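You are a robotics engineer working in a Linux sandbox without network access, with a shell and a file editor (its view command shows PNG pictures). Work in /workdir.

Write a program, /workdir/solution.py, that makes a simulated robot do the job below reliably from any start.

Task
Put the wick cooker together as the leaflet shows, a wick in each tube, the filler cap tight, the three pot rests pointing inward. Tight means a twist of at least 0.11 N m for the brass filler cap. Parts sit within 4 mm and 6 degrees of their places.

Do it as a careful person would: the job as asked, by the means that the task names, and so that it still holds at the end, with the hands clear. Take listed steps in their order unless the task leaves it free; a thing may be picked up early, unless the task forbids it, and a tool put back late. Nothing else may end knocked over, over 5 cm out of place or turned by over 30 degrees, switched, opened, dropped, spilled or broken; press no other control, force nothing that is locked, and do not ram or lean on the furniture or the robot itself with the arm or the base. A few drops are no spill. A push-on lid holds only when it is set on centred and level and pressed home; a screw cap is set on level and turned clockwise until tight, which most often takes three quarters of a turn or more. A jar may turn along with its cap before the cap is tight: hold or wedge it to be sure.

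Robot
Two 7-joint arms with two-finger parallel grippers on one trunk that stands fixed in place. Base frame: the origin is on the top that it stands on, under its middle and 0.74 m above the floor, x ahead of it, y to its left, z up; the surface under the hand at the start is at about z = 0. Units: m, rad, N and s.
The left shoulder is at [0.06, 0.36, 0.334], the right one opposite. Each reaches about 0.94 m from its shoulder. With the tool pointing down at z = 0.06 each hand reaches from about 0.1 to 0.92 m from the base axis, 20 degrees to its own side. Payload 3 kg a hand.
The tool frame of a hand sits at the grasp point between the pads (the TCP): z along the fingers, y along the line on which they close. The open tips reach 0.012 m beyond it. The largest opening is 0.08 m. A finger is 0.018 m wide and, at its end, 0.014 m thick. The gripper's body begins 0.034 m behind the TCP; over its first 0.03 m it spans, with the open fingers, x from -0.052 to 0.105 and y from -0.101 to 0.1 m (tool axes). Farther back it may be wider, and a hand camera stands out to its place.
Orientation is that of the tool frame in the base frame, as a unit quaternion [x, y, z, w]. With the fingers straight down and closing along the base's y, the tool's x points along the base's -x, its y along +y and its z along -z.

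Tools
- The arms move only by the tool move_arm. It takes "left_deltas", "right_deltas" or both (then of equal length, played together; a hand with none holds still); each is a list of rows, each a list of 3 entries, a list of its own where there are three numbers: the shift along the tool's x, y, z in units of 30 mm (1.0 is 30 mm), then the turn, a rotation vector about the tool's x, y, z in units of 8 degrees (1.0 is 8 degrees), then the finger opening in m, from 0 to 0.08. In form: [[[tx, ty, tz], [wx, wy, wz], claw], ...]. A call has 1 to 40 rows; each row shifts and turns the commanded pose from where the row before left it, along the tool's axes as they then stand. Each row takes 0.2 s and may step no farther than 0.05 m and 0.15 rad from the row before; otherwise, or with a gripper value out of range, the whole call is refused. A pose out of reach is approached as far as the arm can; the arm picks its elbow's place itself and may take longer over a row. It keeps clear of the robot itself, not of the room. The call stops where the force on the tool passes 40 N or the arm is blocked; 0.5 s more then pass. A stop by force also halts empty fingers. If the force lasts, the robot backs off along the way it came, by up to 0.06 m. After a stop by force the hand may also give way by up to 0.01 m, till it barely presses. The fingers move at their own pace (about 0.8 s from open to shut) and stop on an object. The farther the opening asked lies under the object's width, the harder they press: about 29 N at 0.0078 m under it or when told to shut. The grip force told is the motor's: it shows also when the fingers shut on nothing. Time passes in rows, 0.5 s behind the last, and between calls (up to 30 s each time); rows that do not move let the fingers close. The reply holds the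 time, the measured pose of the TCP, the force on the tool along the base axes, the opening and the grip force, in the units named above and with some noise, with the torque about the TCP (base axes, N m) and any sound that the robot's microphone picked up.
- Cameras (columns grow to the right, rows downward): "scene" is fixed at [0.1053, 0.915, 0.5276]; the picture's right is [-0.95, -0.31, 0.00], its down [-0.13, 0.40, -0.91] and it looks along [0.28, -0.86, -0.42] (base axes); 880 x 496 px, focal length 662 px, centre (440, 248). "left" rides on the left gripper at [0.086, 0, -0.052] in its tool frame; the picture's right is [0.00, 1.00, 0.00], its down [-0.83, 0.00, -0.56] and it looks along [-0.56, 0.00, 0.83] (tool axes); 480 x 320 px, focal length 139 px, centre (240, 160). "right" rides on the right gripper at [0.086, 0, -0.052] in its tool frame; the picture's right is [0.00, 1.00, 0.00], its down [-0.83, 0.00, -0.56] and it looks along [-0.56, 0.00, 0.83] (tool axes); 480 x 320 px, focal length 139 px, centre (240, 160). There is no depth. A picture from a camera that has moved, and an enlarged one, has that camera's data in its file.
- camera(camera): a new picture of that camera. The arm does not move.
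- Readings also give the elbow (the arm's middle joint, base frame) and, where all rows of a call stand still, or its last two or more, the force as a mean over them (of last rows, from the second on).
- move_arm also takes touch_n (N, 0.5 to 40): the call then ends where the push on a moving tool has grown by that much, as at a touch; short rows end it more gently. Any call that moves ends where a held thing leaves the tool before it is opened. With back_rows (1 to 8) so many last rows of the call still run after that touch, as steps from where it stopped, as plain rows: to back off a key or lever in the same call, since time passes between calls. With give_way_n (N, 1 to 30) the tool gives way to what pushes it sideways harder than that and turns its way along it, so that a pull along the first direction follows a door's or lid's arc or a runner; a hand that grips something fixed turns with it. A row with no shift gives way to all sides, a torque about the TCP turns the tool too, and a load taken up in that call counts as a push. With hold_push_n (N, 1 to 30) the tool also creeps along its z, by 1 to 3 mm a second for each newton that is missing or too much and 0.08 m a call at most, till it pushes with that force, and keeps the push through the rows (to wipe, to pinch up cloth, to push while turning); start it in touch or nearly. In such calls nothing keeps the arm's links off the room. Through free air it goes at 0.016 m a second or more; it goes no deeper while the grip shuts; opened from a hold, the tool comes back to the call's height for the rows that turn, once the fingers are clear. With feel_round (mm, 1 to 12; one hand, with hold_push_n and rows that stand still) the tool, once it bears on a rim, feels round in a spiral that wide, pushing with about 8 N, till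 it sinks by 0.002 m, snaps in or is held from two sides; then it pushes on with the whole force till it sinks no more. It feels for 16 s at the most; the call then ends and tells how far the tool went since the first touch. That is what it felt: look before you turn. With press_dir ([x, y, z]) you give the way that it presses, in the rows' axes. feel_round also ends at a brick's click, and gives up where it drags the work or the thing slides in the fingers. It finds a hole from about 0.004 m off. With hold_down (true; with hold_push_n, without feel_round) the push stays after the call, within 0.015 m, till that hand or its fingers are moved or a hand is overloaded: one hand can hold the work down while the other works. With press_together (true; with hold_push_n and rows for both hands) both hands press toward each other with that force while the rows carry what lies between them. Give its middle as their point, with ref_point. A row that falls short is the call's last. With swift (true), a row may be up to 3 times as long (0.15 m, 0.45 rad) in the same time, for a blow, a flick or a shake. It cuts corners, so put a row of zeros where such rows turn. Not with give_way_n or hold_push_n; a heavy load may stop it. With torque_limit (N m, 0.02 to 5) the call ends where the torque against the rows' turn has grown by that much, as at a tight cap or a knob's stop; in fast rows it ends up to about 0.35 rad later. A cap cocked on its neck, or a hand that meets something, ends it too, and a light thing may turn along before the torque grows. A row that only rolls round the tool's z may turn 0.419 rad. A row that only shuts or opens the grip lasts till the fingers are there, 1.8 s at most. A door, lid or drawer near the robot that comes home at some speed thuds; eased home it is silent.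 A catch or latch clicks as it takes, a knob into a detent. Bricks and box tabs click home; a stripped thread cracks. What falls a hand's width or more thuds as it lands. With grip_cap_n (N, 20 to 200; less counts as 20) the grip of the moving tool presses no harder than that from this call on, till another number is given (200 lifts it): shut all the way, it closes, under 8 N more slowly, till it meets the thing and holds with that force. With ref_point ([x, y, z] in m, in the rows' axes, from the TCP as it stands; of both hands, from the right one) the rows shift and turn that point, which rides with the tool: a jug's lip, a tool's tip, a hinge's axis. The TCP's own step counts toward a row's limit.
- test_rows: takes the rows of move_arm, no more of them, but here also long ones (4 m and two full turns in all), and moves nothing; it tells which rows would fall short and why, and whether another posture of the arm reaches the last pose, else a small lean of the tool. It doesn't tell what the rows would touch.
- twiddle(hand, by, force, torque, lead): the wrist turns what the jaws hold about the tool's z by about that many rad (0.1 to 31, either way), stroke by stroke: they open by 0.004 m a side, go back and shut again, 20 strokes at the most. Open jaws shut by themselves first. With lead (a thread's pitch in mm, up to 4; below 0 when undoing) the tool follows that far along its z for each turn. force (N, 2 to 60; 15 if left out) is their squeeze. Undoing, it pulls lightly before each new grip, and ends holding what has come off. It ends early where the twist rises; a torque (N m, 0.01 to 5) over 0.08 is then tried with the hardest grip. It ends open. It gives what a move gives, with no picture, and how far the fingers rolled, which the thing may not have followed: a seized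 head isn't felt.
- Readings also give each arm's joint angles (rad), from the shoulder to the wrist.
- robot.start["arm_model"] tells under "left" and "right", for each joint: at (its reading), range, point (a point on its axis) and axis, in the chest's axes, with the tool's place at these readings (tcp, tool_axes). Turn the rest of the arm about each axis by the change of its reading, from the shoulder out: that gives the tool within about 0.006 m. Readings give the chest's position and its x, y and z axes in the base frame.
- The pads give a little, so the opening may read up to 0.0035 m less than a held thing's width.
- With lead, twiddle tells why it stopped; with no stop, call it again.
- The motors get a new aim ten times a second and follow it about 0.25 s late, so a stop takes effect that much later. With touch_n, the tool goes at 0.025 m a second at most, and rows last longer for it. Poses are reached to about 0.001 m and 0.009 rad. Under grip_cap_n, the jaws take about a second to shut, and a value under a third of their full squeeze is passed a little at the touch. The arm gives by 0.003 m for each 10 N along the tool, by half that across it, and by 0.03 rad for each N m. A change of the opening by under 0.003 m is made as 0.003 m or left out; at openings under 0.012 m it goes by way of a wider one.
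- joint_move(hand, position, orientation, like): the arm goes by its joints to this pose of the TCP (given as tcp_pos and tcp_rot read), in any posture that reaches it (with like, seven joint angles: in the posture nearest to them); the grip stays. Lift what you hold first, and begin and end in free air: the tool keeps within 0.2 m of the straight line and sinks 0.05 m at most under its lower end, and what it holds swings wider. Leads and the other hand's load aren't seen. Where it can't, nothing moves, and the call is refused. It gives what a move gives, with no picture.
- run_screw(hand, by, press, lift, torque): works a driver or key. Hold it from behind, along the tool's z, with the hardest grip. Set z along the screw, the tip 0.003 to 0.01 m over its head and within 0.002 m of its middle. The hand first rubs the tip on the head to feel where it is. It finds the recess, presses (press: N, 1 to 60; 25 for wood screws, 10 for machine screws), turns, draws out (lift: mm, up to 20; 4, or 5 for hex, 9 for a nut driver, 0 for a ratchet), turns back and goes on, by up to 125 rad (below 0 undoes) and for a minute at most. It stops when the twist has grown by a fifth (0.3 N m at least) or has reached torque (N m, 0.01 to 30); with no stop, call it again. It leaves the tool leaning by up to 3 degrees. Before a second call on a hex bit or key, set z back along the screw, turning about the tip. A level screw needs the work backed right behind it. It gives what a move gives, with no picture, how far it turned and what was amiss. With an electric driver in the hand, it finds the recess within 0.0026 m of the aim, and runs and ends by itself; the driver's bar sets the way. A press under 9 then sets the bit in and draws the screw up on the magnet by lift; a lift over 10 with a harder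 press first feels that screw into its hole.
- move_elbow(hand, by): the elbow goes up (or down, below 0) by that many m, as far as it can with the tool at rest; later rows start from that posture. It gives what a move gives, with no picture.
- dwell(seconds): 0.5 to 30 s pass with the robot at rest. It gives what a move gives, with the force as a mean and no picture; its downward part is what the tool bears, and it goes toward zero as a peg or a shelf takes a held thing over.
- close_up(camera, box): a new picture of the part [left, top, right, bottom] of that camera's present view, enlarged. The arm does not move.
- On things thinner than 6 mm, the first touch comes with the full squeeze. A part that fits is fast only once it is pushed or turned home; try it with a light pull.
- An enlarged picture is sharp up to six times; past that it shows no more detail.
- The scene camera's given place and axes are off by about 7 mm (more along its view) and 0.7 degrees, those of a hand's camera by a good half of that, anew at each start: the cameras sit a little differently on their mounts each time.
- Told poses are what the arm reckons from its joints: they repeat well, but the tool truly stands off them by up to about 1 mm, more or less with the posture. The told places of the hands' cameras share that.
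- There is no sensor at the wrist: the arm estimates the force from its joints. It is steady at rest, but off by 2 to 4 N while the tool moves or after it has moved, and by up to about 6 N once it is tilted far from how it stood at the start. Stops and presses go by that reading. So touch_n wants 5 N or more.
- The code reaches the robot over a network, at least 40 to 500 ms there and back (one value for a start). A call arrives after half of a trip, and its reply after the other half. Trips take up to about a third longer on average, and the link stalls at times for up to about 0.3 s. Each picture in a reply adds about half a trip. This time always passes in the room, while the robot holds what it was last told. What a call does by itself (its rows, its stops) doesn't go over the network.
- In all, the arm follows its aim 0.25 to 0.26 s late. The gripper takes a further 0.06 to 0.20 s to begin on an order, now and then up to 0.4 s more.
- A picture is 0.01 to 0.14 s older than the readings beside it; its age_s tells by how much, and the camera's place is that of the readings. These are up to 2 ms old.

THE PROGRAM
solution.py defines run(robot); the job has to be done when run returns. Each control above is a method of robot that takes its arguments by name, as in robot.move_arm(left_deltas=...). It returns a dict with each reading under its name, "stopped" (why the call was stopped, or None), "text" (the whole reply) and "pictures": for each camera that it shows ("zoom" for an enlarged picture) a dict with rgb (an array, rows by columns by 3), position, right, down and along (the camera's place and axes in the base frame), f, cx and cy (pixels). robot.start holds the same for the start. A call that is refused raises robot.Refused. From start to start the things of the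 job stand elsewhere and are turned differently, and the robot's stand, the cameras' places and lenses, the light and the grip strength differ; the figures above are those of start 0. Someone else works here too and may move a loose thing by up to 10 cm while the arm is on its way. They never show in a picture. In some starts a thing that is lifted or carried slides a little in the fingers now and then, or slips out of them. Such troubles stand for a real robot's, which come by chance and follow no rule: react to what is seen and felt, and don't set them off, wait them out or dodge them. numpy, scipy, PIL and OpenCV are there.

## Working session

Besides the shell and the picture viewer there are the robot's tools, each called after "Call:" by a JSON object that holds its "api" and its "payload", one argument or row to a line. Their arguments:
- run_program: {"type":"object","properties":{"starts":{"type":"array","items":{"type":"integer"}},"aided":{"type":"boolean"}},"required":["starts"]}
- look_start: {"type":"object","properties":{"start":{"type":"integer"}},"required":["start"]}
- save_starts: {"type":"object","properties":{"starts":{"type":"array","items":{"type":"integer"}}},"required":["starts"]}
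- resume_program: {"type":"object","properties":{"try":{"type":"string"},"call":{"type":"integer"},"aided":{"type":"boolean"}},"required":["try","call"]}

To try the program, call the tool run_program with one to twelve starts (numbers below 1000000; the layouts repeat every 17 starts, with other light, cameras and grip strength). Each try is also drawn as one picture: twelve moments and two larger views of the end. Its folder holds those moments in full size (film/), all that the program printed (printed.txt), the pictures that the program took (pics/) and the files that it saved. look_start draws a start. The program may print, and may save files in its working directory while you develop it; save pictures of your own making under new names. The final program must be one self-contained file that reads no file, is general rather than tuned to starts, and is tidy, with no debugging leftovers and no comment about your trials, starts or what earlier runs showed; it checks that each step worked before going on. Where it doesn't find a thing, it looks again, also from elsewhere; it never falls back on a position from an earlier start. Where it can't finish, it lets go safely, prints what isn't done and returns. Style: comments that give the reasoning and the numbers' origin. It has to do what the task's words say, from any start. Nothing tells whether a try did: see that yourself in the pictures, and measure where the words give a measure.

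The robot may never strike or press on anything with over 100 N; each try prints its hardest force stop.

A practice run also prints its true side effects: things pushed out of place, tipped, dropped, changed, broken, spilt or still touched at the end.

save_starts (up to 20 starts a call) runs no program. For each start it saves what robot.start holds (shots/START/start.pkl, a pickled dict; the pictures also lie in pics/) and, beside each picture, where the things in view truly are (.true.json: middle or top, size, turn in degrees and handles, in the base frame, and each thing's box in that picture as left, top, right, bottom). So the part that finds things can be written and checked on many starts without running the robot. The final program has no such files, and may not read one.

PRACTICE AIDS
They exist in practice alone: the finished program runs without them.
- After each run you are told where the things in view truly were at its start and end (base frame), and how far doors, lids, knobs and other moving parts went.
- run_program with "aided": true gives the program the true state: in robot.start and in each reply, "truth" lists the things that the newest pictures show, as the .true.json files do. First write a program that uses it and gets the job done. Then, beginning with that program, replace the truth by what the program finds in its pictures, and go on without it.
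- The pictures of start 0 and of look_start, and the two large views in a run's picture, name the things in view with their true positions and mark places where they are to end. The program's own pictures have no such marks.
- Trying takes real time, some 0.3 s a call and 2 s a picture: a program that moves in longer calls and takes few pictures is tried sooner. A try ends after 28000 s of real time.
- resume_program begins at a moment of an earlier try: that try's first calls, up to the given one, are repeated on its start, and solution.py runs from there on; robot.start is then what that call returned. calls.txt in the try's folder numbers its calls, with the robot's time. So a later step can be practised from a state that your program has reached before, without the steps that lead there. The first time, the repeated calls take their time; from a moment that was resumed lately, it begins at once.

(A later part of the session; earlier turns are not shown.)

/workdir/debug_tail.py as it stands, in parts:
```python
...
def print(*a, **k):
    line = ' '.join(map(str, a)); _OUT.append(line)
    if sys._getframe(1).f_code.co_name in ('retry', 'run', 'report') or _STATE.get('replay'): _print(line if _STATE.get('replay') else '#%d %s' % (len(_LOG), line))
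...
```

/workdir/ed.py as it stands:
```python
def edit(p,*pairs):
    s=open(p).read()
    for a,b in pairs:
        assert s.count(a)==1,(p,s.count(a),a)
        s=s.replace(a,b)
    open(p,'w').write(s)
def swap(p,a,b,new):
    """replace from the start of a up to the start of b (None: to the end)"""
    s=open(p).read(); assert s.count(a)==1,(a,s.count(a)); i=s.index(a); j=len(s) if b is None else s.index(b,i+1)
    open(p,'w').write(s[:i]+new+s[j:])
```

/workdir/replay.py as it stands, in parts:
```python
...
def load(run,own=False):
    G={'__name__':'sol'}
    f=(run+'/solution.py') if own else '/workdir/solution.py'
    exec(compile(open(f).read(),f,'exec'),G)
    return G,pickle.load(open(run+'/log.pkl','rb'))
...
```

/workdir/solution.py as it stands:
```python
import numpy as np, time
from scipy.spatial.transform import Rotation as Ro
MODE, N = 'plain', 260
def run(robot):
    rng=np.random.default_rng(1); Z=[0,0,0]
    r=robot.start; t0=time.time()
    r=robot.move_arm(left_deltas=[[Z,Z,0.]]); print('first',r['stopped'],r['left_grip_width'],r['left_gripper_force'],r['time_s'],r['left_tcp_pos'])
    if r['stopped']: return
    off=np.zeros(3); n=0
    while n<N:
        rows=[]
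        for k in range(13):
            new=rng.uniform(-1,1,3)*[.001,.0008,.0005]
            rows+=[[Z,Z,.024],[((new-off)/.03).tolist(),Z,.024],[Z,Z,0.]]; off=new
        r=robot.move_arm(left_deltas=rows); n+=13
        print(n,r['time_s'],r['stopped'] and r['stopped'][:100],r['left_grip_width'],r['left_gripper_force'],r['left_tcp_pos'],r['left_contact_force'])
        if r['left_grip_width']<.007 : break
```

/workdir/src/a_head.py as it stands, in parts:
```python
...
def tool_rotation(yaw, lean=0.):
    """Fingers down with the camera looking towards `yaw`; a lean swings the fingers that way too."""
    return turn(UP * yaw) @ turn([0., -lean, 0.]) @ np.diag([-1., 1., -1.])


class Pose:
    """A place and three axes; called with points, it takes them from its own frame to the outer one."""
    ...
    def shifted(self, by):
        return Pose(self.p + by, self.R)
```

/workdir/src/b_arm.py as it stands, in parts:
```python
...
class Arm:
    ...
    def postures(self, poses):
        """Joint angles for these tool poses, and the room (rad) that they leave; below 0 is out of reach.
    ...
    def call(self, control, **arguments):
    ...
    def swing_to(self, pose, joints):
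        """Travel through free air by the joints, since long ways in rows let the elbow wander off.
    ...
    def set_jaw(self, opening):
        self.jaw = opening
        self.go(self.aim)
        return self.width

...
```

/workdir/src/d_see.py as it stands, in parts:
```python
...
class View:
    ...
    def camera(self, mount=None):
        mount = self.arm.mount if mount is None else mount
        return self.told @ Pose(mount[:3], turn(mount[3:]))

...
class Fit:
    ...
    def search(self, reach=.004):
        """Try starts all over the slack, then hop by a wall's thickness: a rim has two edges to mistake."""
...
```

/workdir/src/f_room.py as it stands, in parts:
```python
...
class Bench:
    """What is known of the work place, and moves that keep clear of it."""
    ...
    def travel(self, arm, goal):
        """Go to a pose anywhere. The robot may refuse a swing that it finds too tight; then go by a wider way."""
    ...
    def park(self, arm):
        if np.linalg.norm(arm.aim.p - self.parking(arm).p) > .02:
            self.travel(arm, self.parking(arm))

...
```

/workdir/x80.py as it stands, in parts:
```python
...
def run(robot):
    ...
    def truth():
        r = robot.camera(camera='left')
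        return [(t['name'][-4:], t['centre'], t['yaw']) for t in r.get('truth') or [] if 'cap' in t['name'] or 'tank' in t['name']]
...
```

Call:
{"api": "resume_program", "payload": {
  "try": "059_start52",
  "call": 228,
  "aided": true
}}

```text
start 52: the program ran to its end; ended at 773 s after 21 calls; force stops 2, the hardest at 710 N; side effects: ws wick5 is still touched; picture: runs/061_start52/film.png
truly, at the start (base frame, m): green fuel tank middle [0.333, -0.002, 0.062], turned 83.0 degrees; cotton wick middle [0.252, -0.152, 0.041], turned -90.0 degrees; cotton wick middle [0.252, -0.2, 0.041], turned -90.0 degrees; cotton wick middle [0.252, -0.248, 0.041], turned -90.0 degrees; cotton wick middle [0.302, -0.152, 0.041], turned -90.0 degrees; cotton wick middle [0.302, -0.2, 0.041], turned -90.0 degrees; cotton wick middle [0.302, -0.248, 0.041], turned -90.0 degrees; narrow burner sleeve middle [0.258, 0.358, 0.051], turned -170.0 degrees; wide burner sleeve middle [0.094, 0.127, 0.043], turned 57.0 degrees; wind shield middle [0.432, 0.228, 0.054], turned -90.0 degrees; flame spreader middle [0.342, -0.304, 0.021], turned -90.0 degrees; iron pot rest middle [0.438, -0.147, 0.072], turned 0.0 degrees; iron pot rest middle [0.438, -0.197, 0.072], turned 0.0 degrees; iron pot rest middle [0.438, -0.247, 0.072], turned 0.0 degrees; brass filler cap middle [0.407, -0.347, 0.014], turned -88.0 degrees; leaflet middle [0.629, -0.002, 0.133], turned -90.0 degrees
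truly, at the end (base frame, m): green fuel tank middle [0.338, -0.007, 0.062], turned 84.0 degrees; cotton wick middle [0.31, -0.254, 0.041], turned -112.0 degrees; narrow burner sleeve middle [0.258, 0.352, 0.051], turned -169.0 degrees; wide burner sleeve middle [0.094, 0.127, 0.043], turned 57.0 degrees; wind shield middle [0.434, 0.223, 0.054], turned -89.0 degrees; flame spreader middle [0.354, -0.31, 0.021], turned -88.0 degrees; iron pot rest middle [0.445, -0.152, 0.071], turned 1.0 degrees; iron pot rest middle [0.446, -0.201, 0.071], turned 1.0 degrees; iron pot rest middle [0.447, -0.252, 0.071], turned 1.0 degrees; brass filler cap middle [0.425, -0.017, 0.074], turned -168.0 degrees; blue napkin middle [0.461, -0.438, 0.018], its own corners [[0.342, -0.411, 0.001], [0.454, -0.382, 0.001], [0.538, -0.381, 0.001], [0.454, -0.553, 0.001]], 26% lying open; blue work board middle [0.367, 0.012, 0.018], turned -89.0 degrees; leaflet middle [0.629, -0.002, 0.133], turned -90.0 degrees
first None 0.0086 36.1 450.2 [0.3024, -0.2483, 0.0666]
13 461.1 stopped in row 24 (left hand): the force on the tool passed its limit at 40 N (the readings are from 0.0089 36.3 [0.3019, -0.2491, 0.0659] [-0.2, 0.2, 0.0]
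26 477.2 None 0.0086 35.9 [0.302, -0.2495, 0.0662] [-1.0, 0.7, 0.3]
39 493.8 None 0.0083 36.3 [0.3021, -0.2484, 0.0671] [0.0, -0.3, 0.6]
52 511.4 None 0.0086 36.0 [0.3028, -0.2476, 0.0666] [-0.6, -0.8, 0.2]
65 528.8 None 0.0079 35.9 [0.3027, -0.249, 0.0675] [0.7, 0.1, 1.4]
78 546.2 None 0.0086 36.0 [0.3026, -0.248, 0.0656] [0.1, -0.6, 0.4]
91 556.6 stopped in row 21 (left hand): the force on the tool passed its limit at 710 N (the readings are fro 0.0079 35.8 [0.3082, -0.255, 0.0822] [3.6, -1.7, -0.3]
104 575.0 None 0.0076 36.2 [0.3069, -0.2548, 0.082] [1.6, -1.7, 0.3]
117 591.9 None 0.0073 35.9 [0.3072, -0.254, 0.0825] [1.8, -0.1, -0.1]
130 607.5 None 0.0073 35.5 [0.307, -0.2535, 0.0828] [1.5, 0.6, -1.3]
143 624.6 None 0.0073 36.1 [0.3065, -0.2542, 0.0821] [1.1, 0.1, -0.5]
156 640.8 None 0.0073 35.6 [0.3078, -0.2545, 0.0811] [-0.4, -0.8, -0.3]
169 657.8 None 0.0073 36.3 [0.3062, -0.2544, 0.0825] [1.1, -0.8, -0.1]
182 674.8 None 0.0073 36.0 [0.3072, -0.2538, 0.0812] [0.6, 0.4, -0.5]
195 692.2 None 0.0073 36.0 [0.3081, -0.2538, 0.0818] [0.1, -0.4, -0.1]
208 710.2 None 0.0073 35.5 [0.3063, -0.2539, 0.0818] [1.0, -1.0, 0.5]
221 728.2 None 0.0073 35.8 [0.3077, -0.2539, 0.0807] [0.1, 0.2, -0.3]
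234 743.0 None 0.0073 36.2 [0.3079, -0.2538, 0.0819] [0.2, -0.5, 0.1]
247 757.6 None 0.0073 35.7 [0.3075, -0.2543, 0.0812] [0.8, -0.2, -0.3]
260 772.6 None 0.0073 35.9 [0.3076, -0.2539, 0.0808] [-0.5, 0.6, -1.0]
```

```bash
cd /workdir; cat > x91.py <<'E'

import re
VARIANTS={'plain':(.02,0,200),'shallow':(.014,0,200),'lean20':(.02,.35,200),'cap20':(.02,0,20),'deep':(.026,0,200)}
def run(robot):
    rng=np.random.default_rng(int(abs(robot.start['right_tcp_pos'][0])*1e4)); arm=Arm(robot,'right'); Z=[0,0,0]
    def where(near):
        r=robot.camera(camera='right')
        c=[np.array(t['centre']) for t in r['truth'] if 'wick' in t['name']]
        return min(c,key=lambda p:np.linalg.norm((p-near)[:2]))
    arm.go(arm.aim.shifted(max(.34-arm.aim.p[2],0)*UP))
    goal=Pose([.3,-.2,.25],tool_rotation(0)); arm.swing_to(goal,arm.postures([goal])[0][0])
    wick=where(np.array([.252,-.2,0])); arm.set_jaw(.03)
    arm.go(Pose(wick*[1,1,0]+.13*UP,tool_rotation(0)))
    stats={k:[0,[],[]] for k in VARIANTS}
    for block in range(5):
        for name,(depth,lean,cap) in VARIANTS.items():
            R=tool_rotation(0,lean); pads=wick*[1,1,0]+(.0742-depth+.007*np.cos(lean)+.009*abs(np.sin(lean)))*UP
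            pose=Pose(pads-.005*R[:,2],R)
            try: arm.go(pose,.012)
            except Trouble as t: print('go',t); continue
            rows=[]; off=np.zeros(3)
            for k in range(13):
                new=rng.uniform(-1,1,3)*[.0008,.0006,.0005]*(k<12)
                rows+=[[((new-off)/.03).tolist(),Z,.024],[Z,Z,0.],[Z,Z,.024]]; off=new
            r=arm.call('move_arm',right_deltas=rows[:-1],grip_cap_n=cap); stats[name][2].append(r['right_grip_width'])
            if r['stopped']:
                m=re.search(r'row (\d+).*at (\d+) N',r['stopped']); arm.aim=arm.tool
                if m: stats[name][0]+=(int(m[1])+1)//3; stats[name][1].append((int(m[2]),int(m[1])%3))
                else: print(name,r['stopped'])
                try:
                    arm.set_jaw(.04); arm.go(arm.aim.shifted((.13-arm.aim.p[2])*UP)); wick=where(wick); arm.set_jaw(.03)
                    arm.go(Pose(wick*[1,1,0]+.12*UP,tool_rotation(0)))
                except Trouble as t: print('back',t)
            else:
                stats[name][0]+=13
                try: arm.set_jaw(.024)
                except Trouble as t: print('open',t)
    for k,v in stats.items(): print(k,v)
E
cat src/*.py x91.py > solution.py; python -c "import solution"
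```

```text
(no output)
```

Call:
{"api": "run_program", "payload": {
  "starts": [13,14,16,18,30,31],
  "aided": true
}}

```text
start 13: the program crashed; ended at 7 s after 5 calls; force stops 0; side effects: none; picture: runs/062_start13/film.png
truly, at the start (base frame, m): green fuel tank middle [0.362, 0.018, 0.062], turned -90.0 degrees; cotton wick middle [0.252, -0.152, 0.041], turned -90.0 degrees; cotton wick middle [0.252, -0.2, 0.041], turned -90.0 degrees; cotton wick middle [0.252, -0.248, 0.041], turned -90.0 degrees; cotton wick middle [0.302, -0.152, 0.041], turned -90.0 degrees; cotton wick middle [0.302, -0.2, 0.041], turned -90.0 degrees; cotton wick middle [0.302, -0.248, 0.041], turned -90.0 degrees; narrow burner sleeve middle [0.256, 0.366, 0.051], turned 71.0 degrees; wide burner sleeve middle [0.129, 0.132, 0.043], turned -102.0 degrees; wind shield middle [0.432, 0.228, 0.054], turned -90.0 degrees; flame spreader middle [0.282, -0.334, 0.021], turned -5.0 degrees; iron pot rest middle [0.438, -0.147, 0.072], turned 0.0 degrees; iron pot rest middle [0.438, -0.197, 0.072], turned 0.0 degrees; iron pot rest middle [0.438, -0.247, 0.072], turned 0.0 degrees; brass filler cap middle [0.482, -0.314, 0.016], turned 99.0 degrees; leaflet middle [0.63, 0.012, 0.133], turned -88.0 degrees
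truly, at the end (base frame, m): green fuel tank middle [0.362, 0.018, 0.062], turned -90.0 degrees; cotton wick middle [0.252, -0.152, 0.041], turned -90.0 degrees; cotton wick middle [0.252, -0.2, 0.041], turned -90.0 degrees; cotton wick middle [0.252, -0.248, 0.041], turned -90.0 degrees; cotton wick middle [0.302, -0.152, 0.041], turned -90.0 degrees; cotton wick middle [0.302, -0.2, 0.041], turned -90.0 degrees; cotton wick middle [0.302, -0.248, 0.041], turned -90.0 degrees; narrow burner sleeve middle [0.256, 0.366, 0.051], turned 71.0 degrees; wide burner sleeve middle [0.129, 0.132, 0.043], turned -102.0 degrees; wind shield middle [0.432, 0.228, 0.054], turned -90.0 degrees; flame spreader middle [0.282, -0.334, 0.021], turned -5.0 degrees; iron pot rest middle [0.438, -0.147, 0.072], turned 0.0 degrees; iron pot rest middle [0.438, -0.197, 0.072], turned 0.0 degrees; iron pot rest middle [0.438, -0.247, 0.072], turned 0.0 degrees; brass filler cap middle [0.482, -0.314, 0.016], turned 99.0 degrees; blue work board middle [0.362, 0.018, 0.018], turned -90.0 degrees
Traceback (most recent call last):
  File "solution.py", line 2028, in run
    arm.go(Pose(wick*[1,1,0]+.13*UP,tool_rotation(0)))
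    ~~~~~~^^^^^^^^^^^^^^^^^^^^^^^^^^^^^^^^^^^^^^^^^^^^
  File "solution.py", line 263, in go
    self.arrive(self.call('move_arm', **self.rows(part), **options), part[-1], .3 if length > .02 else 0.)
    ~~~~~~~~~~~^^^^^^^^^^^^^^^^^^^^^^^^^^^^^^^^^^^^^^^^^^^^^^^^^^^^^^^^^^^^^^^^^^^^^^^^^^^^^^^^^^^^^^^^^^^
  File "solution.py", line 224, in arrive
    raise Stop('the %s arm stopped (%s)' % (self.side, reply['stopped'] or 'it fell short'))
<run_path>.Stop: the right arm stopped (it fell short)

start 14: the program crashed; ended at 7 s after 5 calls; force stops 0; side effects: none; picture: runs/062_start14/film.png
truly, at the start (base frame, m): green fuel tank middle [0.341, -0.006, 0.062], turned 177.0 degrees; cotton wick middle [0.252, -0.152, 0.041], turned -90.0 degrees; cotton wick middle [0.252, -0.2, 0.041], turned -90.0 degrees; cotton wick middle [0.252, -0.248, 0.041], turned -90.0 degrees; cotton wick middle [0.302, -0.152, 0.041], turned -90.0 degrees; cotton wick middle [0.302, -0.2, 0.041], turned -90.0 degrees; cotton wick middle [0.302, -0.248, 0.041], turned -90.0 degrees; narrow burner sleeve middle [0.096, 0.218, 0.043], turned 5.0 degrees; wide burner sleeve middle [0.238, 0.209, 0.051], turned 123.0 degrees; wind shield middle [0.432, 0.228, 0.054], turned -90.0 degrees; flame spreader middle [0.357, -0.311, 0.021], turned 17.0 degrees; iron pot rest middle [0.438, -0.147, 0.072], turned 0.0 degrees; iron pot rest middle [0.439, -0.197, 0.072], turned 0.0 degrees; iron pot rest middle [0.439, -0.247, 0.072], turned 0.0 degrees; brass filler cap middle [0.461, -0.339, 0.016], turned -85.0 degrees; leaflet middle [0.634, 0.032, 0.133], turned -90.0 degrees
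truly, at the end (base frame, m): green fuel tank middle [0.341, -0.006, 0.062], turned 177.0 degrees; cotton wick middle [0.252, -0.152, 0.041], turned -90.0 degrees; cotton wick middle [0.252, -0.2, 0.041], turned -90.0 degrees; cotton wick middle [0.252, -0.248, 0.041], turned -90.0 degrees; cotton wick middle [0.302, -0.152, 0.041], turned -90.0 degrees; cotton wick middle [0.302, -0.2, 0.041], turned -90.0 degrees; cotton wick middle [0.302, -0.248, 0.041], turned -90.0 degrees; narrow burner sleeve middle [0.096, 0.218, 0.043], turned 5.0 degrees; wide burner sleeve middle [0.238, 0.209, 0.051], turned 123.0 degrees; wind shield middle [0.432, 0.228, 0.054], turned -90.0 degrees; flame spreader middle [0.357, -0.311, 0.021], turned 17.0 degrees; iron pot rest middle [0.438, -0.147, 0.072], turned 0.0 degrees; iron pot rest middle [0.439, -0.197, 0.072], turned 0.0 degrees; iron pot rest middle [0.439, -0.247, 0.072], turned 0.0 degrees; brass filler cap middle [0.461, -0.339, 0.016], turned -85.0 degrees; blue work board middle [0.362, 0.018, 0.018], turned -90.0 degrees
Traceback (most recent call last):
  File "solution.py", line 2028, in run
    arm.go(Pose(wick*[1,1,0]+.13*UP,tool_rotation(0)))
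    ~~~~~~^^^^^^^^^^^^^^^^^^^^^^^^^^^^^^^^^^^^^^^^^^^^
  File "solution.py", line 263, in go
    self.arrive(self.call('move_arm', **self.rows(part), **options), part[-1], .3 if length > .02 else 0.)
    ~~~~~~~~~~~^^^^^^^^^^^^^^^^^^^^^^^^^^^^^^^^^^^^^^^^^^^^^^^^^^^^^^^^^^^^^^^^^^^^^^^^^^^^^^^^^^^^^^^^^^^
  File "solution.py", line 224, in arrive
    raise Stop('the %s arm stopped (%s)' % (self.side, reply['stopped'] or 'it fell short'))
<run_path>.Stop: the right arm stopped (it fell short)

start 16: the program crashed; ended at 9 s after 5 calls; force stops 0; side effects: none; picture: runs/062_start16/film.png
truly, at the start (base frame, m): green fuel tank middle [0.359, 0.002, 0.062], turned -75.0 degrees; cotton wick middle [0.252, -0.152, 0.041], turned -90.0 degrees; cotton wick middle [0.252, -0.2, 0.041], turned -90.0 degrees; cotton wick middle [0.252, -0.248, 0.041], turned -90.0 degrees; cotton wick middle [0.302, -0.152, 0.041], turned -90.0 degrees; cotton wick middle [0.302, -0.2, 0.041], turned -90.0 degrees; cotton wick middle [0.302, -0.248, 0.041], turned -90.0 degrees; narrow burner sleeve middle [0.274, 0.188, 0.051], turned -45.0 degrees; wide burner sleeve middle [0.135, 0.126, 0.043], turned 56.0 degrees; wind shield middle [0.401, 0.351, 0.054], turned 91.0 degrees; flame spreader middle [0.421, -0.313, 0.021], turned 123.0 degrees; iron pot rest middle [0.438, -0.147, 0.072], turned 0.0 degrees; iron pot rest middle [0.439, -0.197, 0.072], turned 0.0 degrees; iron pot rest middle [0.439, -0.247, 0.072], turned 0.0 degrees; brass filler cap middle [0.277, -0.335, 0.016], turned 81.0 degrees; leaflet middle [0.622, 0.018, 0.133], turned -90.0 degrees
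truly, at the end (base frame, m): green fuel tank middle [0.359, 0.002, 0.062], turned -75.0 degrees; cotton wick middle [0.252, -0.152, 0.041], turned -90.0 degrees; cotton wick middle [0.252, -0.2, 0.041], turned -90.0 degrees; cotton wick middle [0.252, -0.248, 0.041], turned -90.0 degrees; cotton wick middle [0.302, -0.152, 0.041], turned -90.0 degrees; cotton wick middle [0.302, -0.2, 0.041], turned -90.0 degrees; cotton wick middle [0.302, -0.248, 0.041], turned -90.0 degrees; narrow burner sleeve middle [0.274, 0.188, 0.051], turned -45.0 degrees; wide burner sleeve middle [0.135, 0.126, 0.043], turned 56.0 degrees; wind shield middle [0.401, 0.351, 0.054], turned 91.0 degrees; flame spreader middle [0.421, -0.313, 0.021], turned 123.0 degrees; iron pot rest middle [0.438, -0.147, 0.072], turned 0.0 degrees; iron pot rest middle [0.439, -0.197, 0.072], turned 0.0 degrees; iron pot rest middle [0.439, -0.247, 0.072], turned 0.0 degrees; brass filler cap middle [0.277, -0.335, 0.016], turned 81.0 degrees; leaflet middle [0.622, 0.018, 0.133], turned -90.0 degrees
Traceback (most recent call last):
  File "solution.py", line 2028, in run
    arm.go(Pose(wick*[1,1,0]+.13*UP,tool_rotation(0)))
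    ~~~~~~^^^^^^^^^^^^^^^^^^^^^^^^^^^^^^^^^^^^^^^^^^^^
  File "solution.py", line 263, in go
    self.arrive(self.call('move_arm', **self.rows(part), **options), part[-1], .3 if length > .02 else 0.)
    ~~~~~~~~~~~^^^^^^^^^^^^^^^^^^^^^^^^^^^^^^^^^^^^^^^^^^^^^^^^^^^^^^^^^^^^^^^^^^^^^^^^^^^^^^^^^^^^^^^^^^^
  File "solution.py", line 224, in arrive
    raise Stop('the %s arm stopped (%s)' % (self.side, reply['stopped'] or 'it fell short'))
<run_path>.Stop: the right arm stopped (it fell short)

start 18: the program crashed; ended at 9 s after 5 calls; force stops 0; side effects: none; picture: runs/062_start18/film.png
truly, at the start (base frame, m): green fuel tank middle [0.333, -0.002, 0.062], turned 83.0 degrees; cotton wick middle [0.252, -0.152, 0.041], turned -90.0 degrees; cotton wick middle [0.252, -0.2, 0.041], turned -90.0 degrees; cotton wick middle [0.252, -0.248, 0.041], turned -90.0 degrees; cotton wick middle [0.302, -0.152, 0.041], turned -90.0 degrees; cotton wick middle [0.302, -0.2, 0.041], turned -90.0 degrees; cotton wick middle [0.302, -0.248, 0.041], turned -90.0 degrees; narrow burner sleeve middle [0.258, 0.358, 0.051], turned -170.0 degrees; wide burner sleeve middle [0.094, 0.127, 0.043], turned 57.0 degrees; wind shield middle [0.432, 0.228, 0.054], turned -90.0 degrees; flame spreader middle [0.342, -0.304, 0.021], turned -90.0 degrees; iron pot rest middle [0.438, -0.147, 0.072], turned 0.0 degrees; iron pot rest middle [0.439, -0.197, 0.072], turned 0.0 degrees; iron pot rest middle [0.439, -0.247, 0.072], turned 0.0 degrees; brass filler cap middle [0.407, -0.347, 0.014], turned -88.0 degrees; leaflet middle [0.629, -0.002, 0.133], turned -90.0 degrees
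truly, at the end (base frame, m): green fuel tank middle [0.333, -0.002, 0.062], turned 83.0 degrees; cotton wick middle [0.252, -0.152, 0.041], turned -90.0 degrees; cotton wick middle [0.252, -0.2, 0.041], turned -90.0 degrees; cotton wick middle [0.252, -0.248, 0.041], turned -90.0 degrees; cotton wick middle [0.302, -0.152, 0.041], turned -90.0 degrees; cotton wick middle [0.302, -0.2, 0.041], turned -90.0 degrees; cotton wick middle [0.302, -0.248, 0.041], turned -90.0 degrees; narrow burner sleeve middle [0.258, 0.358, 0.051], turned -170.0 degrees; wide burner sleeve middle [0.094, 0.127, 0.043], turned 57.0 degrees; wind shield middle [0.432, 0.228, 0.054], turned -90.0 degrees; flame spreader middle [0.342, -0.304, 0.021], turned -90.0 degrees; iron pot rest middle [0.438, -0.147, 0.072], turned 0.0 degrees; iron pot rest middle [0.439, -0.197, 0.072], turned 0.0 degrees; iron pot rest middle [0.439, -0.247, 0.072], turned 0.0 degrees; brass filler cap middle [0.407, -0.347, 0.014], turned -88.0 degrees; leaflet middle [0.629, -0.002, 0.133], turned -90.0 degrees
Traceback (most recent call last):
  File "solution.py", line 2028, in run
    arm.go(Pose(wick*[1,1,0]+.13*UP,tool_rotation(0)))
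    ~~~~~~^^^^^^^^^^^^^^^^^^^^^^^^^^^^^^^^^^^^^^^^^^^^
  File "solution.py", line 263, in go
    self.arrive(self.call('move_arm', **self.rows(part), **options), part[-1], .3 if length > .02 else 0.)
    ~~~~~~~~~~~^^^^^^^^^^^^^^^^^^^^^^^^^^^^^^^^^^^^^^^^^^^^^^^^^^^^^^^^^^^^^^^^^^^^^^^^^^^^^^^^^^^^^^^^^^^
  File "solution.py", line 224, in arrive
    raise Stop('the %s arm stopped (%s)' % (self.side, reply['stopped'] or 'it fell short'))
<run_path>.Stop: the right arm stopped (it fell short)

start 30: the program crashed; ended at 7 s after 5 calls; force stops 0; side effects: none; picture: runs/062_start30/film.png
truly, at the start (base frame, m): green fuel tank middle [0.362, 0.018, 0.062], turned -90.0 degrees; cotton wick middle [0.252, -0.152, 0.041], turned -90.0 degrees; cotton wick middle [0.252, -0.2, 0.041], turned -90.0 degrees; cotton wick middle [0.252, -0.248, 0.041], turned -90.0 degrees; cotton wick middle [0.302, -0.152, 0.041], turned -90.0 degrees; cotton wick middle [0.302, -0.2, 0.041], turned -90.0 degrees; cotton wick middle [0.302, -0.248, 0.041], turned -90.0 degrees; narrow burner sleeve middle [0.256, 0.366, 0.051], turned 71.0 degrees; wide burner sleeve middle [0.129, 0.132, 0.043], turned -102.0 degrees; wind shield middle [0.432, 0.228, 0.054], turned -90.0 degrees; flame spreader middle [0.282, -0.334, 0.021], turned -5.0 degrees; iron pot rest middle [0.438, -0.147, 0.072], turned 0.0 degrees; iron pot rest middle [0.439, -0.197, 0.072], turned 0.0 degrees; iron pot rest middle [0.439, -0.247, 0.072], turned 0.0 degrees; brass filler cap middle [0.482, -0.314, 0.016], turned 99.0 degrees; leaflet middle [0.63, 0.012, 0.133], turned -88.0 degrees
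truly, at the end (base frame, m): green fuel tank middle [0.362, 0.018, 0.062], turned -90.0 degrees; cotton wick middle [0.252, -0.152, 0.041], turned -90.0 degrees; cotton wick middle [0.252, -0.2, 0.041], turned -90.0 degrees; cotton wick middle [0.252, -0.248, 0.041], turned -90.0 degrees; cotton wick middle [0.302, -0.152, 0.041], turned -90.0 degrees; cotton wick middle [0.302, -0.2, 0.041], turned -90.0 degrees; cotton wick middle [0.302, -0.248, 0.041], turned -90.0 degrees; narrow burner sleeve middle [0.256, 0.366, 0.051], turned 71.0 degrees; wide burner sleeve middle [0.129, 0.132, 0.043], turned -102.0 degrees; wind shield middle [0.432, 0.228, 0.054], turned -90.0 degrees; flame spreader middle [0.282, -0.334, 0.021], turned -5.0 degrees; iron pot rest middle [0.438, -0.147, 0.072], turned 0.0 degrees; iron pot rest middle [0.439, -0.197, 0.072], turned 0.0 degrees; iron pot rest middle [0.439, -0.247, 0.072], turned 0.0 degrees; brass filler cap middle [0.482, -0.314, 0.016], turned 99.0 degrees; leaflet middle [0.63, 0.012, 0.133], turned -88.0 degrees
Traceback (most recent call last):
  File "solution.py", line 2028, in run
    arm.go(Pose(wick*[1,1,0]+.13*UP,tool_rotation(0)))
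    ~~~~~~^^^^^^^^^^^^^^^^^^^^^^^^^^^^^^^^^^^^^^^^^^^^
  File "solution.py", line 263, in go
    self.arrive(self.call('move_arm', **self.rows(part), **options), part[-1], .3 if length > .02 else 0.)
    ~~~~~~~~~~~^^^^^^^^^^^^^^^^^^^^^^^^^^^^^^^^^^^^^^^^^^^^^^^^^^^^^^^^^^^^^^^^^^^^^^^^^^^^^^^^^^^^^^^^^^^
  File "solution.py", line 224, in arrive
    raise Stop('the %s arm stopped (%s)' % (self.side, reply['stopped'] or 'it fell short'))
<run_path>.Stop: the right arm stopped (it fell short)

start 31: the program crashed; ended at 8 s after 5 calls; force stops 0; side effects: none; picture: runs/062_start31/film.png
truly, at the start (base frame, m): green fuel tank middle [0.341, -0.006, 0.062], turned 177.0 degrees; cotton wick middle [0.252, -0.152, 0.041], turned -90.0 degrees; cotton wick middle [0.252, -0.2, 0.041], turned -90.0 degrees; cotton wick middle [0.252, -0.248, 0.041], turned -90.0 degrees; cotton wick middle [0.302, -0.152, 0.041], turned -90.0 degrees; cotton wick middle [0.302, -0.2, 0.041], turned -90.0 degrees; cotton wick middle [0.302, -0.248, 0.041], turned -90.0 degrees; narrow burner sleeve middle [0.096, 0.218, 0.043], turned 5.0 degrees; wide burner sleeve middle [0.238, 0.209, 0.051], turned 123.0 degrees; wind shield middle [0.432, 0.228, 0.054], turned -90.0 degrees; flame spreader middle [0.357, -0.311, 0.021], turned 17.0 degrees; iron pot rest middle [0.438, -0.147, 0.072], turned 0.0 degrees; iron pot rest middle [0.439, -0.197, 0.072], turned 0.0 degrees; iron pot rest middle [0.439, -0.247, 0.072], turned 0.0 degrees; brass filler cap middle [0.461, -0.339, 0.016], turned -85.0 degrees; leaflet middle [0.634, 0.032, 0.133], turned -90.0 degrees
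truly, at the end (base frame, m): green fuel tank middle [0.341, -0.006, 0.062], turned 177.0 degrees; cotton wick middle [0.252, -0.152, 0.041], turned -90.0 degrees; cotton wick middle [0.252, -0.2, 0.041], turned -90.0 degrees; cotton wick middle [0.252, -0.248, 0.041], turned -90.0 degrees; cotton wick middle [0.302, -0.152, 0.041], turned -90.0 degrees; cotton wick middle [0.302, -0.2, 0.041], turned -90.0 degrees; cotton wick middle [0.302, -0.248, 0.041], turned -90.0 degrees; narrow burner sleeve middle [0.096, 0.218, 0.043], turned 5.0 degrees; wide burner sleeve middle [0.238, 0.209, 0.051], turned 123.0 degrees; wind shield middle [0.432, 0.228, 0.054], turned -90.0 degrees; flame spreader middle [0.357, -0.311, 0.021], turned 17.0 degrees; iron pot rest middle [0.438, -0.147, 0.072], turned 0.0 degrees; iron pot rest middle [0.439, -0.197, 0.072], turned 0.0 degrees; iron pot rest middle [0.439, -0.247, 0.072], turned 0.0 degrees; brass filler cap middle [0.461, -0.339, 0.016], turned -85.0 degrees; leaflet middle [0.634, 0.032, 0.133], turned -90.0 degrees
Traceback (most recent call last):
  File "solution.py", line 2028, in run
    arm.go(Pose(wick*[1,1,0]+.13*UP,tool_rotation(0)))
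    ~~~~~~^^^^^^^^^^^^^^^^^^^^^^^^^^^^^^^^^^^^^^^^^^^^
  File "solution.py", line 263, in go
    self.arrive(self.call('move_arm', **self.rows(part), **options), part[-1], .3 if length > .02 else 0.)
    ~~~~~~~~~~~^^^^^^^^^^^^^^^^^^^^^^^^^^^^^^^^^^^^^^^^^^^^^^^^^^^^^^^^^^^^^^^^^^^^^^^^^^^^^^^^^^^^^^^^^^^
  File "solution.py", line 224, in arrive
    raise Stop('the %s arm stopped (%s)' % (self.side, reply['stopped'] or 'it fell short'))
<run_path>.Stop: the right arm stopped (it fell short)
```

```bash
cd /workdir; python - <<'E'
from ed import edit
edit('x91.py',
("arm=Arm(robot,'right'); Z=[0,0,0]","arm=Arm(robot,'left'); Z=[0,0,0]; other=Arm(robot,'right'); bench=Bench([other,arm]); Y=-2.356"),
("camera='right'","camera='left'"),
("""    arm.go(arm.aim.shifted(max(.34-arm.aim.p[2],0)*UP))
    goal=Pose([.3,-.2,.25],tool_rotation(0)); arm.swing_to(goal,arm.postures([goal])[0][0])
    wick=where(np.array([.252,-.2,0])); arm.set_jaw(.03)
    arm.go(Pose(wick*[1,1,0]+.13*UP,tool_rotation(0)))
""","""    for a in (arm,other): a.go(a.aim.shifted(max(.34-a.aim.p[2],0)*UP))
    bench.park(other); bench.travel(arm,Pose([.302,-.248,.25],tool_rotation(Y)))
    wick=where(np.array([.302,-.248,0])); arm.set_jaw(.03)
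    arm.go(Pose(wick*[1,1,0]+.13*UP,tool_rotation(Y)))
"""),
("R=tool_rotation(0,lean)","R=tool_rotation(Y,lean)"),("(.02,.35,200)","(.02,-.35,200)"),
("right_deltas","left_deltas"),("right_grip_width","left_grip_width"),
("+.12*UP,tool_rotation(0))","+.12*UP,tool_rotation(Y))"))
E
cat src/*.py x91.py > solution.py; python - <<'E'
import pickle,numpy as np,solution as S,glob
class R: start=pickle.load(open('shots/13/start.pkl','rb'))
a=S.Arm(R,'left')
print(a.postures([S.Pose([.302,-.248,z],S.tool_rotation(-2.356,l)) for z,l in ((.25,0),(.13,0),(.06,0),(.065,-.35))]))
E
```

```text
(array([[ 1.18316051,  0.39667216,  0.01027316,  1.74103663, -0.00471341,
         1.00394701, -1.16075718],
       [ 1.1832669 ,  0.57019398,  0.00980248,  1.80218924, -0.00763434,
         0.7692851 , -1.15892804],
       [ 1.18352835,  0.70353422,  0.00923189,  1.78422975, -0.00986281,
         0.65391241, -1.15754008],
       [ 1.05423369,  0.79082528,  0.24761616,  1.60452612, -0.58453222,
         1.01402622, -0.73395431]]), array([1.04103663, 1.10218924, 1.02434578, 0.90452612]))
```

Call:
{"api": "run_program", "payload": {
  "starts": [13,14,16,18,30,31],
  "aided": true
}}

```text
start 13: the program ran to its end; ended at 476 s after 87 calls; force stops 1, the hardest at 686 N; side effects: none; picture: runs/063_start13/film.png
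truly, at the start (base frame, m): green fuel tank middle [0.362, 0.018, 0.062], turned -90.0 degrees; cotton wick middle [0.252, -0.152, 0.041], turned -90.0 degrees; cotton wick middle [0.252, -0.2, 0.041], turned -90.0 degrees; cotton wick middle [0.252, -0.248, 0.041], turned -90.0 degrees; cotton wick middle [0.302, -0.152, 0.041], turned -90.0 degrees; cotton wick middle [0.302, -0.2, 0.041], turned -90.0 degrees; cotton wick middle [0.302, -0.248, 0.041], turned -90.0 degrees; narrow burner sleeve middle [0.256, 0.366, 0.051], turned 71.0 degrees; wide burner sleeve middle [0.129, 0.132, 0.043], turned -102.0 degrees; wind shield middle [0.432, 0.228, 0.054], turned -90.0 degrees; flame spreader middle [0.282, -0.334, 0.021], turned -5.0 degrees; iron pot rest middle [0.438, -0.147, 0.072], turned 0.0 degrees; iron pot rest middle [0.438, -0.197, 0.072], turned 0.0 degrees; iron pot rest middle [0.438, -0.247, 0.072], turned 0.0 degrees; brass filler cap middle [0.482, -0.314, 0.016], turned 99.0 degrees; leaflet middle [0.63, 0.012, 0.133], turned -88.0 degrees
truly, at the end (base frame, m): green fuel tank middle [0.373, 0.003, 0.062], turned -88.0 degrees; cotton wick middle [0.274, -0.176, 0.041], turned -80.0 degrees; cotton wick middle [0.278, -0.225, 0.041], turned -79.0 degrees; cotton wick middle [0.28, -0.272, 0.041], turned -90.0 degrees; cotton wick middle [0.324, -0.173, 0.041], turned -78.0 degrees; cotton wick middle [0.328, -0.22, 0.041], turned -80.0 degrees; cotton wick middle [0.33, -0.269, 0.041], turned -69.0 degrees; narrow burner sleeve middle [0.251, 0.345, 0.051], turned 69.0 degrees; wide burner sleeve middle [0.129, 0.132, 0.043], turned -102.0 degrees; wind shield middle [0.434, 0.214, 0.054], turned -88.0 degrees; flame spreader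 middle [0.317, -0.362, 0.021], turned -5.0 degrees; iron pot rest middle [0.46, -0.161, 0.071], turned 3.0 degrees; iron pot rest middle [0.463, -0.213, 0.071], turned 3.0 degrees; iron pot rest middle [0.466, -0.262, 0.071], turned 3.0 degrees; brass filler cap middle [0.506, -0.322, 0.016], turned 102.0 degrees; blue napkin middle [0.461, -0.438, 0.018], its own corners [[0.342, -0.411, 0.001], [0.454, -0.382, 0.001], [0.538, -0.381, 0.001], [0.454, -0.553, 0.001]], 26% lying open
plain [53, [(686, 2)], [0.0087, 0.0087, 0.0087, 0.008, 0.0087]]
shallow [65, [], [0.0082, 0.0082, 0.008, 0.0082, 0.0082]]
lean20 [65, [], [0.0082, 0.0082, 0.0082, 0.0082, 0.0082]]
cap20 [65, [], [0.0087, 0.0087, 0.0087, 0.0087, 0.0087]]
deep [65, [], [0.0087, 0.0087, 0.0087, 0.0087, 0.0087]]

start 14: the program ran to its end; ended at 471 s after 83 calls; force stops 0; side effects: none; picture: runs/063_start14/film.png
truly, at the start (base frame, m): green fuel tank middle [0.341, -0.006, 0.062], turned 177.0 degrees; cotton wick middle [0.252, -0.152, 0.041], turned -90.0 degrees; cotton wick middle [0.252, -0.2, 0.041], turned -90.0 degrees; cotton wick middle [0.252, -0.248, 0.041], turned -90.0 degrees; cotton wick middle [0.302, -0.152, 0.041], turned -90.0 degrees; cotton wick middle [0.302, -0.2, 0.041], turned -90.0 degrees; cotton wick middle [0.302, -0.248, 0.041], turned -90.0 degrees; narrow burner sleeve middle [0.096, 0.218, 0.043], turned 5.0 degrees; wide burner sleeve middle [0.238, 0.209, 0.051], turned 123.0 degrees; wind shield middle [0.432, 0.228, 0.054], turned -90.0 degrees; flame spreader middle [0.357, -0.311, 0.021], turned 17.0 degrees; iron pot rest middle [0.438, -0.147, 0.072], turned 0.0 degrees; iron pot rest middle [0.439, -0.197, 0.072], turned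 0.0 degrees; iron pot rest middle [0.439, -0.247, 0.072], turned 0.0 degrees; brass filler cap middle [0.461, -0.339, 0.016], turned -85.0 degrees; leaflet middle [0.634, 0.032, 0.133], turned -90.0 degrees
truly, at the end (base frame, m): green fuel tank middle [0.341, -0.006, 0.062], turned 177.0 degrees; cotton wick middle [0.252, -0.152, 0.041], turned -90.0 degrees; cotton wick middle [0.252, -0.2, 0.041], turned -90.0 degrees; cotton wick middle [0.252, -0.248, 0.041], turned -90.0 degrees; cotton wick middle [0.302, -0.152, 0.041], turned -90.0 degrees; cotton wick middle [0.302, -0.2, 0.041], turned -90.0 degrees; cotton wick middle [0.302, -0.248, 0.041], turned -90.0 degrees; narrow burner sleeve middle [0.096, 0.218, 0.043], turned 5.0 degrees; wind shield middle [0.432, 0.228, 0.054], turned -90.0 degrees; flame spreader middle [0.357, -0.311, 0.021], turned 17.0 degrees; iron pot rest middle [0.438, -0.147, 0.071], turned 0.0 degrees; iron pot rest middle [0.438, -0.197, 0.071], turned 0.0 degrees; iron pot rest middle [0.438, -0.247, 0.071], turned 0.0 degrees; brass filler cap middle [0.461, -0.339, 0.016], turned -85.0 degrees; blue napkin middle [0.461, -0.438, 0.018], its own corners [[0.342, -0.411, 0.001], [0.454, -0.382, 0.001], [0.538, -0.38, 0.001], [0.454, -0.553, 0.001]], 26% lying open; blue work board middle [0.362, 0.018, 0.018], turned -90.0 degrees
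plain [65, [], [0.0087, 0.0087, 0.0083, 0.0083, 0.0082]]
shallow [65, [], [0.0082, 0.0082, 0.0082, 0.0082, 0.0082]]
lean20 [65, [], [0.0082, 0.0082, 0.0082, 0.0082, 0.0082]]
cap20 [65, [], [0.0087, 0.0087, 0.0087, 0.0087, 0.0087]]
deep [65, [], [0.0087, 0.0087, 0.0087, 0.0087, 0.0087]]

start 16: the program ran to its end; ended at 509 s after 95 calls; force stops 3, the hardest at 1209 N; side effects: none; picture: runs/063_start16/film.png
truly, at the start (base frame, m): green fuel tank middle [0.359, 0.002, 0.062], turned -75.0 degrees; cotton wick middle [0.252, -0.152, 0.041], turned -90.0 degrees; cotton wick middle [0.252, -0.2, 0.041], turned -90.0 degrees; cotton wick middle [0.252, -0.248, 0.041], turned -90.0 degrees; cotton wick middle [0.302, -0.152, 0.041], turned -90.0 degrees; cotton wick middle [0.302, -0.2, 0.041], turned -90.0 degrees; cotton wick middle [0.302, -0.248, 0.041], turned -90.0 degrees; narrow burner sleeve middle [0.274, 0.188, 0.051], turned -45.0 degrees; wide burner sleeve middle [0.135, 0.126, 0.043], turned 56.0 degrees; wind shield middle [0.401, 0.351, 0.054], turned 91.0 degrees; flame spreader middle [0.421, -0.313, 0.021], turned 123.0 degrees; iron pot rest middle [0.438, -0.147, 0.072], turned 0.0 degrees; iron pot rest middle [0.439, -0.197, 0.072], turned 0.0 degrees; iron pot rest middle [0.439, -0.247, 0.072], turned 0.0 degrees; brass filler cap middle [0.277, -0.335, 0.016], turned 81.0 degrees; leaflet middle [0.622, 0.018, 0.133], turned -90.0 degrees
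truly, at the end (base frame, m): green fuel tank middle [0.373, -0.03, 0.062], turned -69.0 degrees; cotton wick middle [0.296, -0.204, 0.041], turned -91.0 degrees; cotton wick middle [0.302, -0.251, 0.041], turned -30.0 degrees; cotton wick middle [0.308, -0.299, 0.041], turned -69.0 degrees; cotton wick middle [0.346, -0.197, 0.041], turned -82.0 degrees; cotton wick middle [0.352, -0.245, 0.041], turned -87.0 degrees; cotton wick middle [0.357, -0.293, 0.041], turned -74.0 degrees; narrow burner sleeve middle [0.27, 0.147, 0.051], turned -36.0 degrees; wide burner sleeve middle [0.135, 0.126, 0.043], turned 56.0 degrees; wind shield middle [0.384, 0.315, 0.054], turned 97.0 degrees; flame spreader middle [0.458, -0.335, 0.021], turned 122.0 degrees; iron pot rest middle [0.481, -0.179, 0.071], turned 7.0 degrees; iron pot rest middle [0.487, -0.229, 0.071], turned 7.0 degrees; iron pot rest middle [0.493, -0.279, 0.071], turned 7.0 degrees; brass filler cap middle [0.327, -0.376, 0.016], turned 136.0 degrees; blue work board middle [0.386, -0.022, 0.018], turned -83.0 degrees
plain [50, [(974, 2), (1209, 2)], [0.0088, 0.0, 0.0088, 0.0, 0.0084]]
shallow [65, [], [0.0081, 0.0081, 0.0079, 0.0081, 0.0079]]
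lean20 [63, [(40, 2)], [0.0081, 0.0101, 0.0081, 0.0081, 0.0081]]
cap20 [65, [], [0.0088, 0.0088, 0.0088, 0.0084, 0.0081]]
deep [65, [], [0.0088, 0.0088, 0.0088, 0.0088, 0.0088]]

start 18: the program ran to its end; ended at 528 s after 87 calls; force stops 1, the hardest at 40 N; side effects: none; picture: runs/063_start18/film.png
truly, at the start (base frame, m): green fuel tank middle [0.333, -0.002, 0.062], turned 83.0 degrees; cotton wick middle [0.252, -0.152, 0.041], turned -90.0 degrees; cotton wick middle [0.252, -0.2, 0.041], turned -90.0 degrees; cotton wick middle [0.252, -0.248, 0.041], turned -90.0 degrees; cotton wick middle [0.302, -0.152, 0.041], turned -90.0 degrees; cotton wick middle [0.302, -0.2, 0.041], turned -90.0 degrees; cotton wick middle [0.302, -0.248, 0.041], turned -90.0 degrees; narrow burner sleeve middle [0.258, 0.358, 0.051], turned -170.0 degrees; wide burner sleeve middle [0.094, 0.127, 0.043], turned 57.0 degrees; wind shield middle [0.432, 0.228, 0.054], turned -90.0 degrees; flame spreader middle [0.342, -0.304, 0.021], turned -90.0 degrees; iron pot rest middle [0.438, -0.147, 0.072], turned 0.0 degrees; iron pot rest middle [0.439, -0.197, 0.072], turned 0.0 degrees; iron pot rest middle [0.439, -0.247, 0.072], turned 0.0 degrees; brass filler cap middle [0.407, -0.347, 0.014], turned -88.0 degrees; leaflet middle [0.629, -0.002, 0.133], turned -90.0 degrees
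truly, at the end (base frame, m): green fuel tank middle [0.333, -0.002, 0.062], turned 83.0 degrees; cotton wick middle [0.252, -0.152, 0.041], turned -90.0 degrees; cotton wick middle [0.252, -0.2, 0.041], turned -90.0 degrees; cotton wick middle [0.252, -0.248, 0.041], turned -90.0 degrees; cotton wick middle [0.302, -0.152, 0.041], turned -90.0 degrees; cotton wick middle [0.302, -0.2, 0.041], turned -90.0 degrees; cotton wick middle [0.302, -0.248, 0.041], turned -90.0 degrees; wide burner sleeve middle [0.094, 0.127, 0.043], turned 57.0 degrees; wind shield middle [0.432, 0.228, 0.054], turned -90.0 degrees; flame spreader middle [0.342, -0.304, 0.021], turned -90.0 degrees; iron pot rest middle [0.438, -0.147, 0.071], turned 0.0 degrees; iron pot rest middle [0.438, -0.197, 0.071], turned 0.0 degrees; iron pot rest middle [0.438, -0.247, 0.071], turned 0.0 degrees; brass filler cap middle [0.407, -0.348, 0.014], turned -88.0 degrees; blue napkin middle [0.461, -0.438, 0.018], its own corners [[0.342, -0.411, 0.001], [0.454, -0.382, 0.001], [0.538, -0.38, 0.001], [0.454, -0.553, 0.001]], 26% lying open; blue work board middle [0.362, 0.018, 0.018], turned -90.0 degrees
plain [65, [], [0.0086, 0.0083, 0.0086, 0.0083, 0.0086]]
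shallow [65, [], [0.0079, 0.0079, 0.0079, 0.0079, 0.0079]]
lean20 [65, [], [0.0079, 0.0079, 0.0079, 0.0079, 0.0079]]
cap20 [65, [], [0.0086, 0.0086, 0.0089, 0.0086, 0.0086]]
deep [56, [(40, 2)], [0.0086, 0.0086, 0.0086, 0.0086, 0.0086]]

start 30: the program ran to its end; ended at 511 s after 91 calls; force stops 2, the hardest at 622 N; side effects: none; picture: runs/063_start30/film.png
truly, at the start (base frame, m): green fuel tank middle [0.362, 0.018, 0.062], turned -90.0 degrees; cotton wick middle [0.252, -0.152, 0.041], turned -90.0 degrees; cotton wick middle [0.252, -0.2, 0.041], turned -90.0 degrees; cotton wick middle [0.252, -0.248, 0.041], turned -90.0 degrees; cotton wick middle [0.302, -0.152, 0.041], turned -90.0 degrees; cotton wick middle [0.302, -0.2, 0.041], turned -90.0 degrees; cotton wick middle [0.302, -0.248, 0.041], turned -90.0 degrees; narrow burner sleeve middle [0.256, 0.366, 0.051], turned 71.0 degrees; wide burner sleeve middle [0.129, 0.132, 0.043], turned -102.0 degrees; wind shield middle [0.432, 0.228, 0.054], turned -90.0 degrees; flame spreader middle [0.282, -0.334, 0.021], turned -5.0 degrees; iron pot rest middle [0.438, -0.147, 0.072], turned 0.0 degrees; iron pot rest middle [0.439, -0.197, 0.072], turned 0.0 degrees; iron pot rest middle [0.439, -0.247, 0.072], turned 0.0 degrees; brass filler cap middle [0.482, -0.314, 0.016], turned 99.0 degrees; leaflet middle [0.63, 0.012, 0.133], turned -88.0 degrees
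truly, at the end (base frame, m): green fuel tank middle [0.367, 0.012, 0.062], turned -89.0 degrees; cotton wick middle [0.259, -0.158, 0.041], turned -86.0 degrees; cotton wick middle [0.259, -0.207, 0.041], turned -97.0 degrees; cotton wick middle [0.26, -0.254, 0.041], turned -95.0 degrees; cotton wick middle [0.308, -0.158, 0.041], turned -91.0 degrees; cotton wick middle [0.31, -0.206, 0.041], turned -105.0 degrees; cotton wick middle [0.311, -0.254, 0.041], turned -90.0 degrees; narrow burner sleeve middle [0.254, 0.358, 0.051], turned 72.0 degrees; wide burner sleeve middle [0.129, 0.132, 0.043], turned -102.0 degrees; wind shield middle [0.433, 0.224, 0.054], turned -89.0 degrees; flame spreader middle [0.302, -0.355, 0.019], turned -2.0 degrees; iron pot rest middle [0.446, -0.251, 0.071], turned 1.0 degrees; brass filler cap middle [0.498, -0.319, 0.016], turned 100.0 degrees; blue napkin middle [0.461, -0.438, 0.018], its own corners [[0.342, -0.411, 0.001], [0.454, -0.382, 0.001], [0.538, -0.38, 0.001], [0.454, -0.553, 0.001]], 26% lying open; blue work board middle [0.366, 0.013, 0.018], turned -89.0 degrees; leaflet middle [0.63, 0.012, 0.133], turned -88.0 degrees
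plain [62, [(40, 2)], [0.0088, 0.0087, 0.0087, 0.0087, 0.0087]]
shallow [65, [], [0.0078, 0.0078, 0.0078, 0.0078, 0.0078]]
lean20 [65, [], [0.0076, 0.0078, 0.0078, 0.0078, 0.0078]]
cap20 [62, [(622, 2)], [0.0087, 0.0085, 0.0087, 0.0087, 0.0087]]
deep [65, [], [0.0087, 0.0088, 0.0087, 0.0087, 0.0087]]

start 31: the program ran to its end; ended at 490 s after 91 calls; force stops 2, the hardest at 683 N; side effects: none; picture: runs/063_start31/film.png
truly, at the start (base frame, m): green fuel tank middle [0.341, -0.006, 0.062], turned 177.0 degrees; cotton wick middle [0.252, -0.152, 0.041], turned -90.0 degrees; cotton wick middle [0.252, -0.2, 0.041], turned -90.0 degrees; cotton wick middle [0.252, -0.248, 0.041], turned -90.0 degrees; cotton wick middle [0.302, -0.152, 0.041], turned -90.0 degrees; cotton wick middle [0.302, -0.2, 0.041], turned -90.0 degrees; cotton wick middle [0.302, -0.248, 0.041], turned -90.0 degrees; narrow burner sleeve middle [0.096, 0.218, 0.043], turned 5.0 degrees; wide burner sleeve middle [0.238, 0.209, 0.051], turned 123.0 degrees; wind shield middle [0.432, 0.228, 0.054], turned -90.0 degrees; flame spreader middle [0.357, -0.311, 0.021], turned 17.0 degrees; iron pot rest middle [0.438, -0.147, 0.072], turned 0.0 degrees; iron pot rest middle [0.439, -0.197, 0.072], turned 0.0 degrees; iron pot rest middle [0.439, -0.247, 0.072], turned 0.0 degrees; brass filler cap middle [0.461, -0.339, 0.016], turned -85.0 degrees; leaflet middle [0.634, 0.032, 0.133], turned -90.0 degrees
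truly, at the end (base frame, m): green fuel tank middle [0.324, 0.001, 0.062], turned 174.0 degrees; cotton wick middle [0.231, -0.143, 0.041], turned -100.0 degrees; cotton wick middle [0.229, -0.19, 0.041], turned -103.0 degrees; cotton wick middle [0.228, -0.238, 0.041], turned -103.0 degrees; cotton wick middle [0.281, -0.145, 0.041], turned -100.0 degrees; cotton wick middle [0.279, -0.192, 0.041], turned -105.0 degrees; cotton wick middle [0.277, -0.24, 0.041], turned -90.0 degrees; narrow burner sleeve middle [0.096, 0.218, 0.043], turned 5.0 degrees; wide burner sleeve middle [0.232, 0.218, 0.051], turned 121.0 degrees; wind shield middle [0.425, 0.23, 0.054], turned -92.0 degrees; flame spreader middle [0.304, -0.303, 0.021], turned 11.0 degrees; iron pot rest middle [0.416, -0.144, 0.071], turned -2.0 degrees; iron pot rest middle [0.412, -0.244, 0.071], turned -2.0 degrees; brass filler cap middle [0.396, -0.38, 0.009], turned 49.0 degrees; blue napkin middle [0.46, -0.44, 0.017], its own corners [[0.337, -0.437, 0.001], [0.454, -0.382, 0.001], [0.538, -0.38, 0.001], [0.454, -0.553, 0.001]], 27% lying open; blue work board middle [0.347, 0.023, 0.018], turned -92.0 degrees
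plain [65, [], [0.0081, 0.0086, 0.0081, 0.0081, 0.0081]]
shallow [65, [], [0.0078, 0.0078, 0.0078, 0.0078, 0.0078]]
lean20 [65, [], [0.0078, 0.0081, 0.0081, 0.0078, 0.0081]]
cap20 [54, [(683, 2)], [0.0086, 0.0049, 0.0081, 0.0081, 0.0081]]
deep [54, [(40, 2)], [0.0086, 0.0086, 0.0086, 0.0086, 0.0086]]
```

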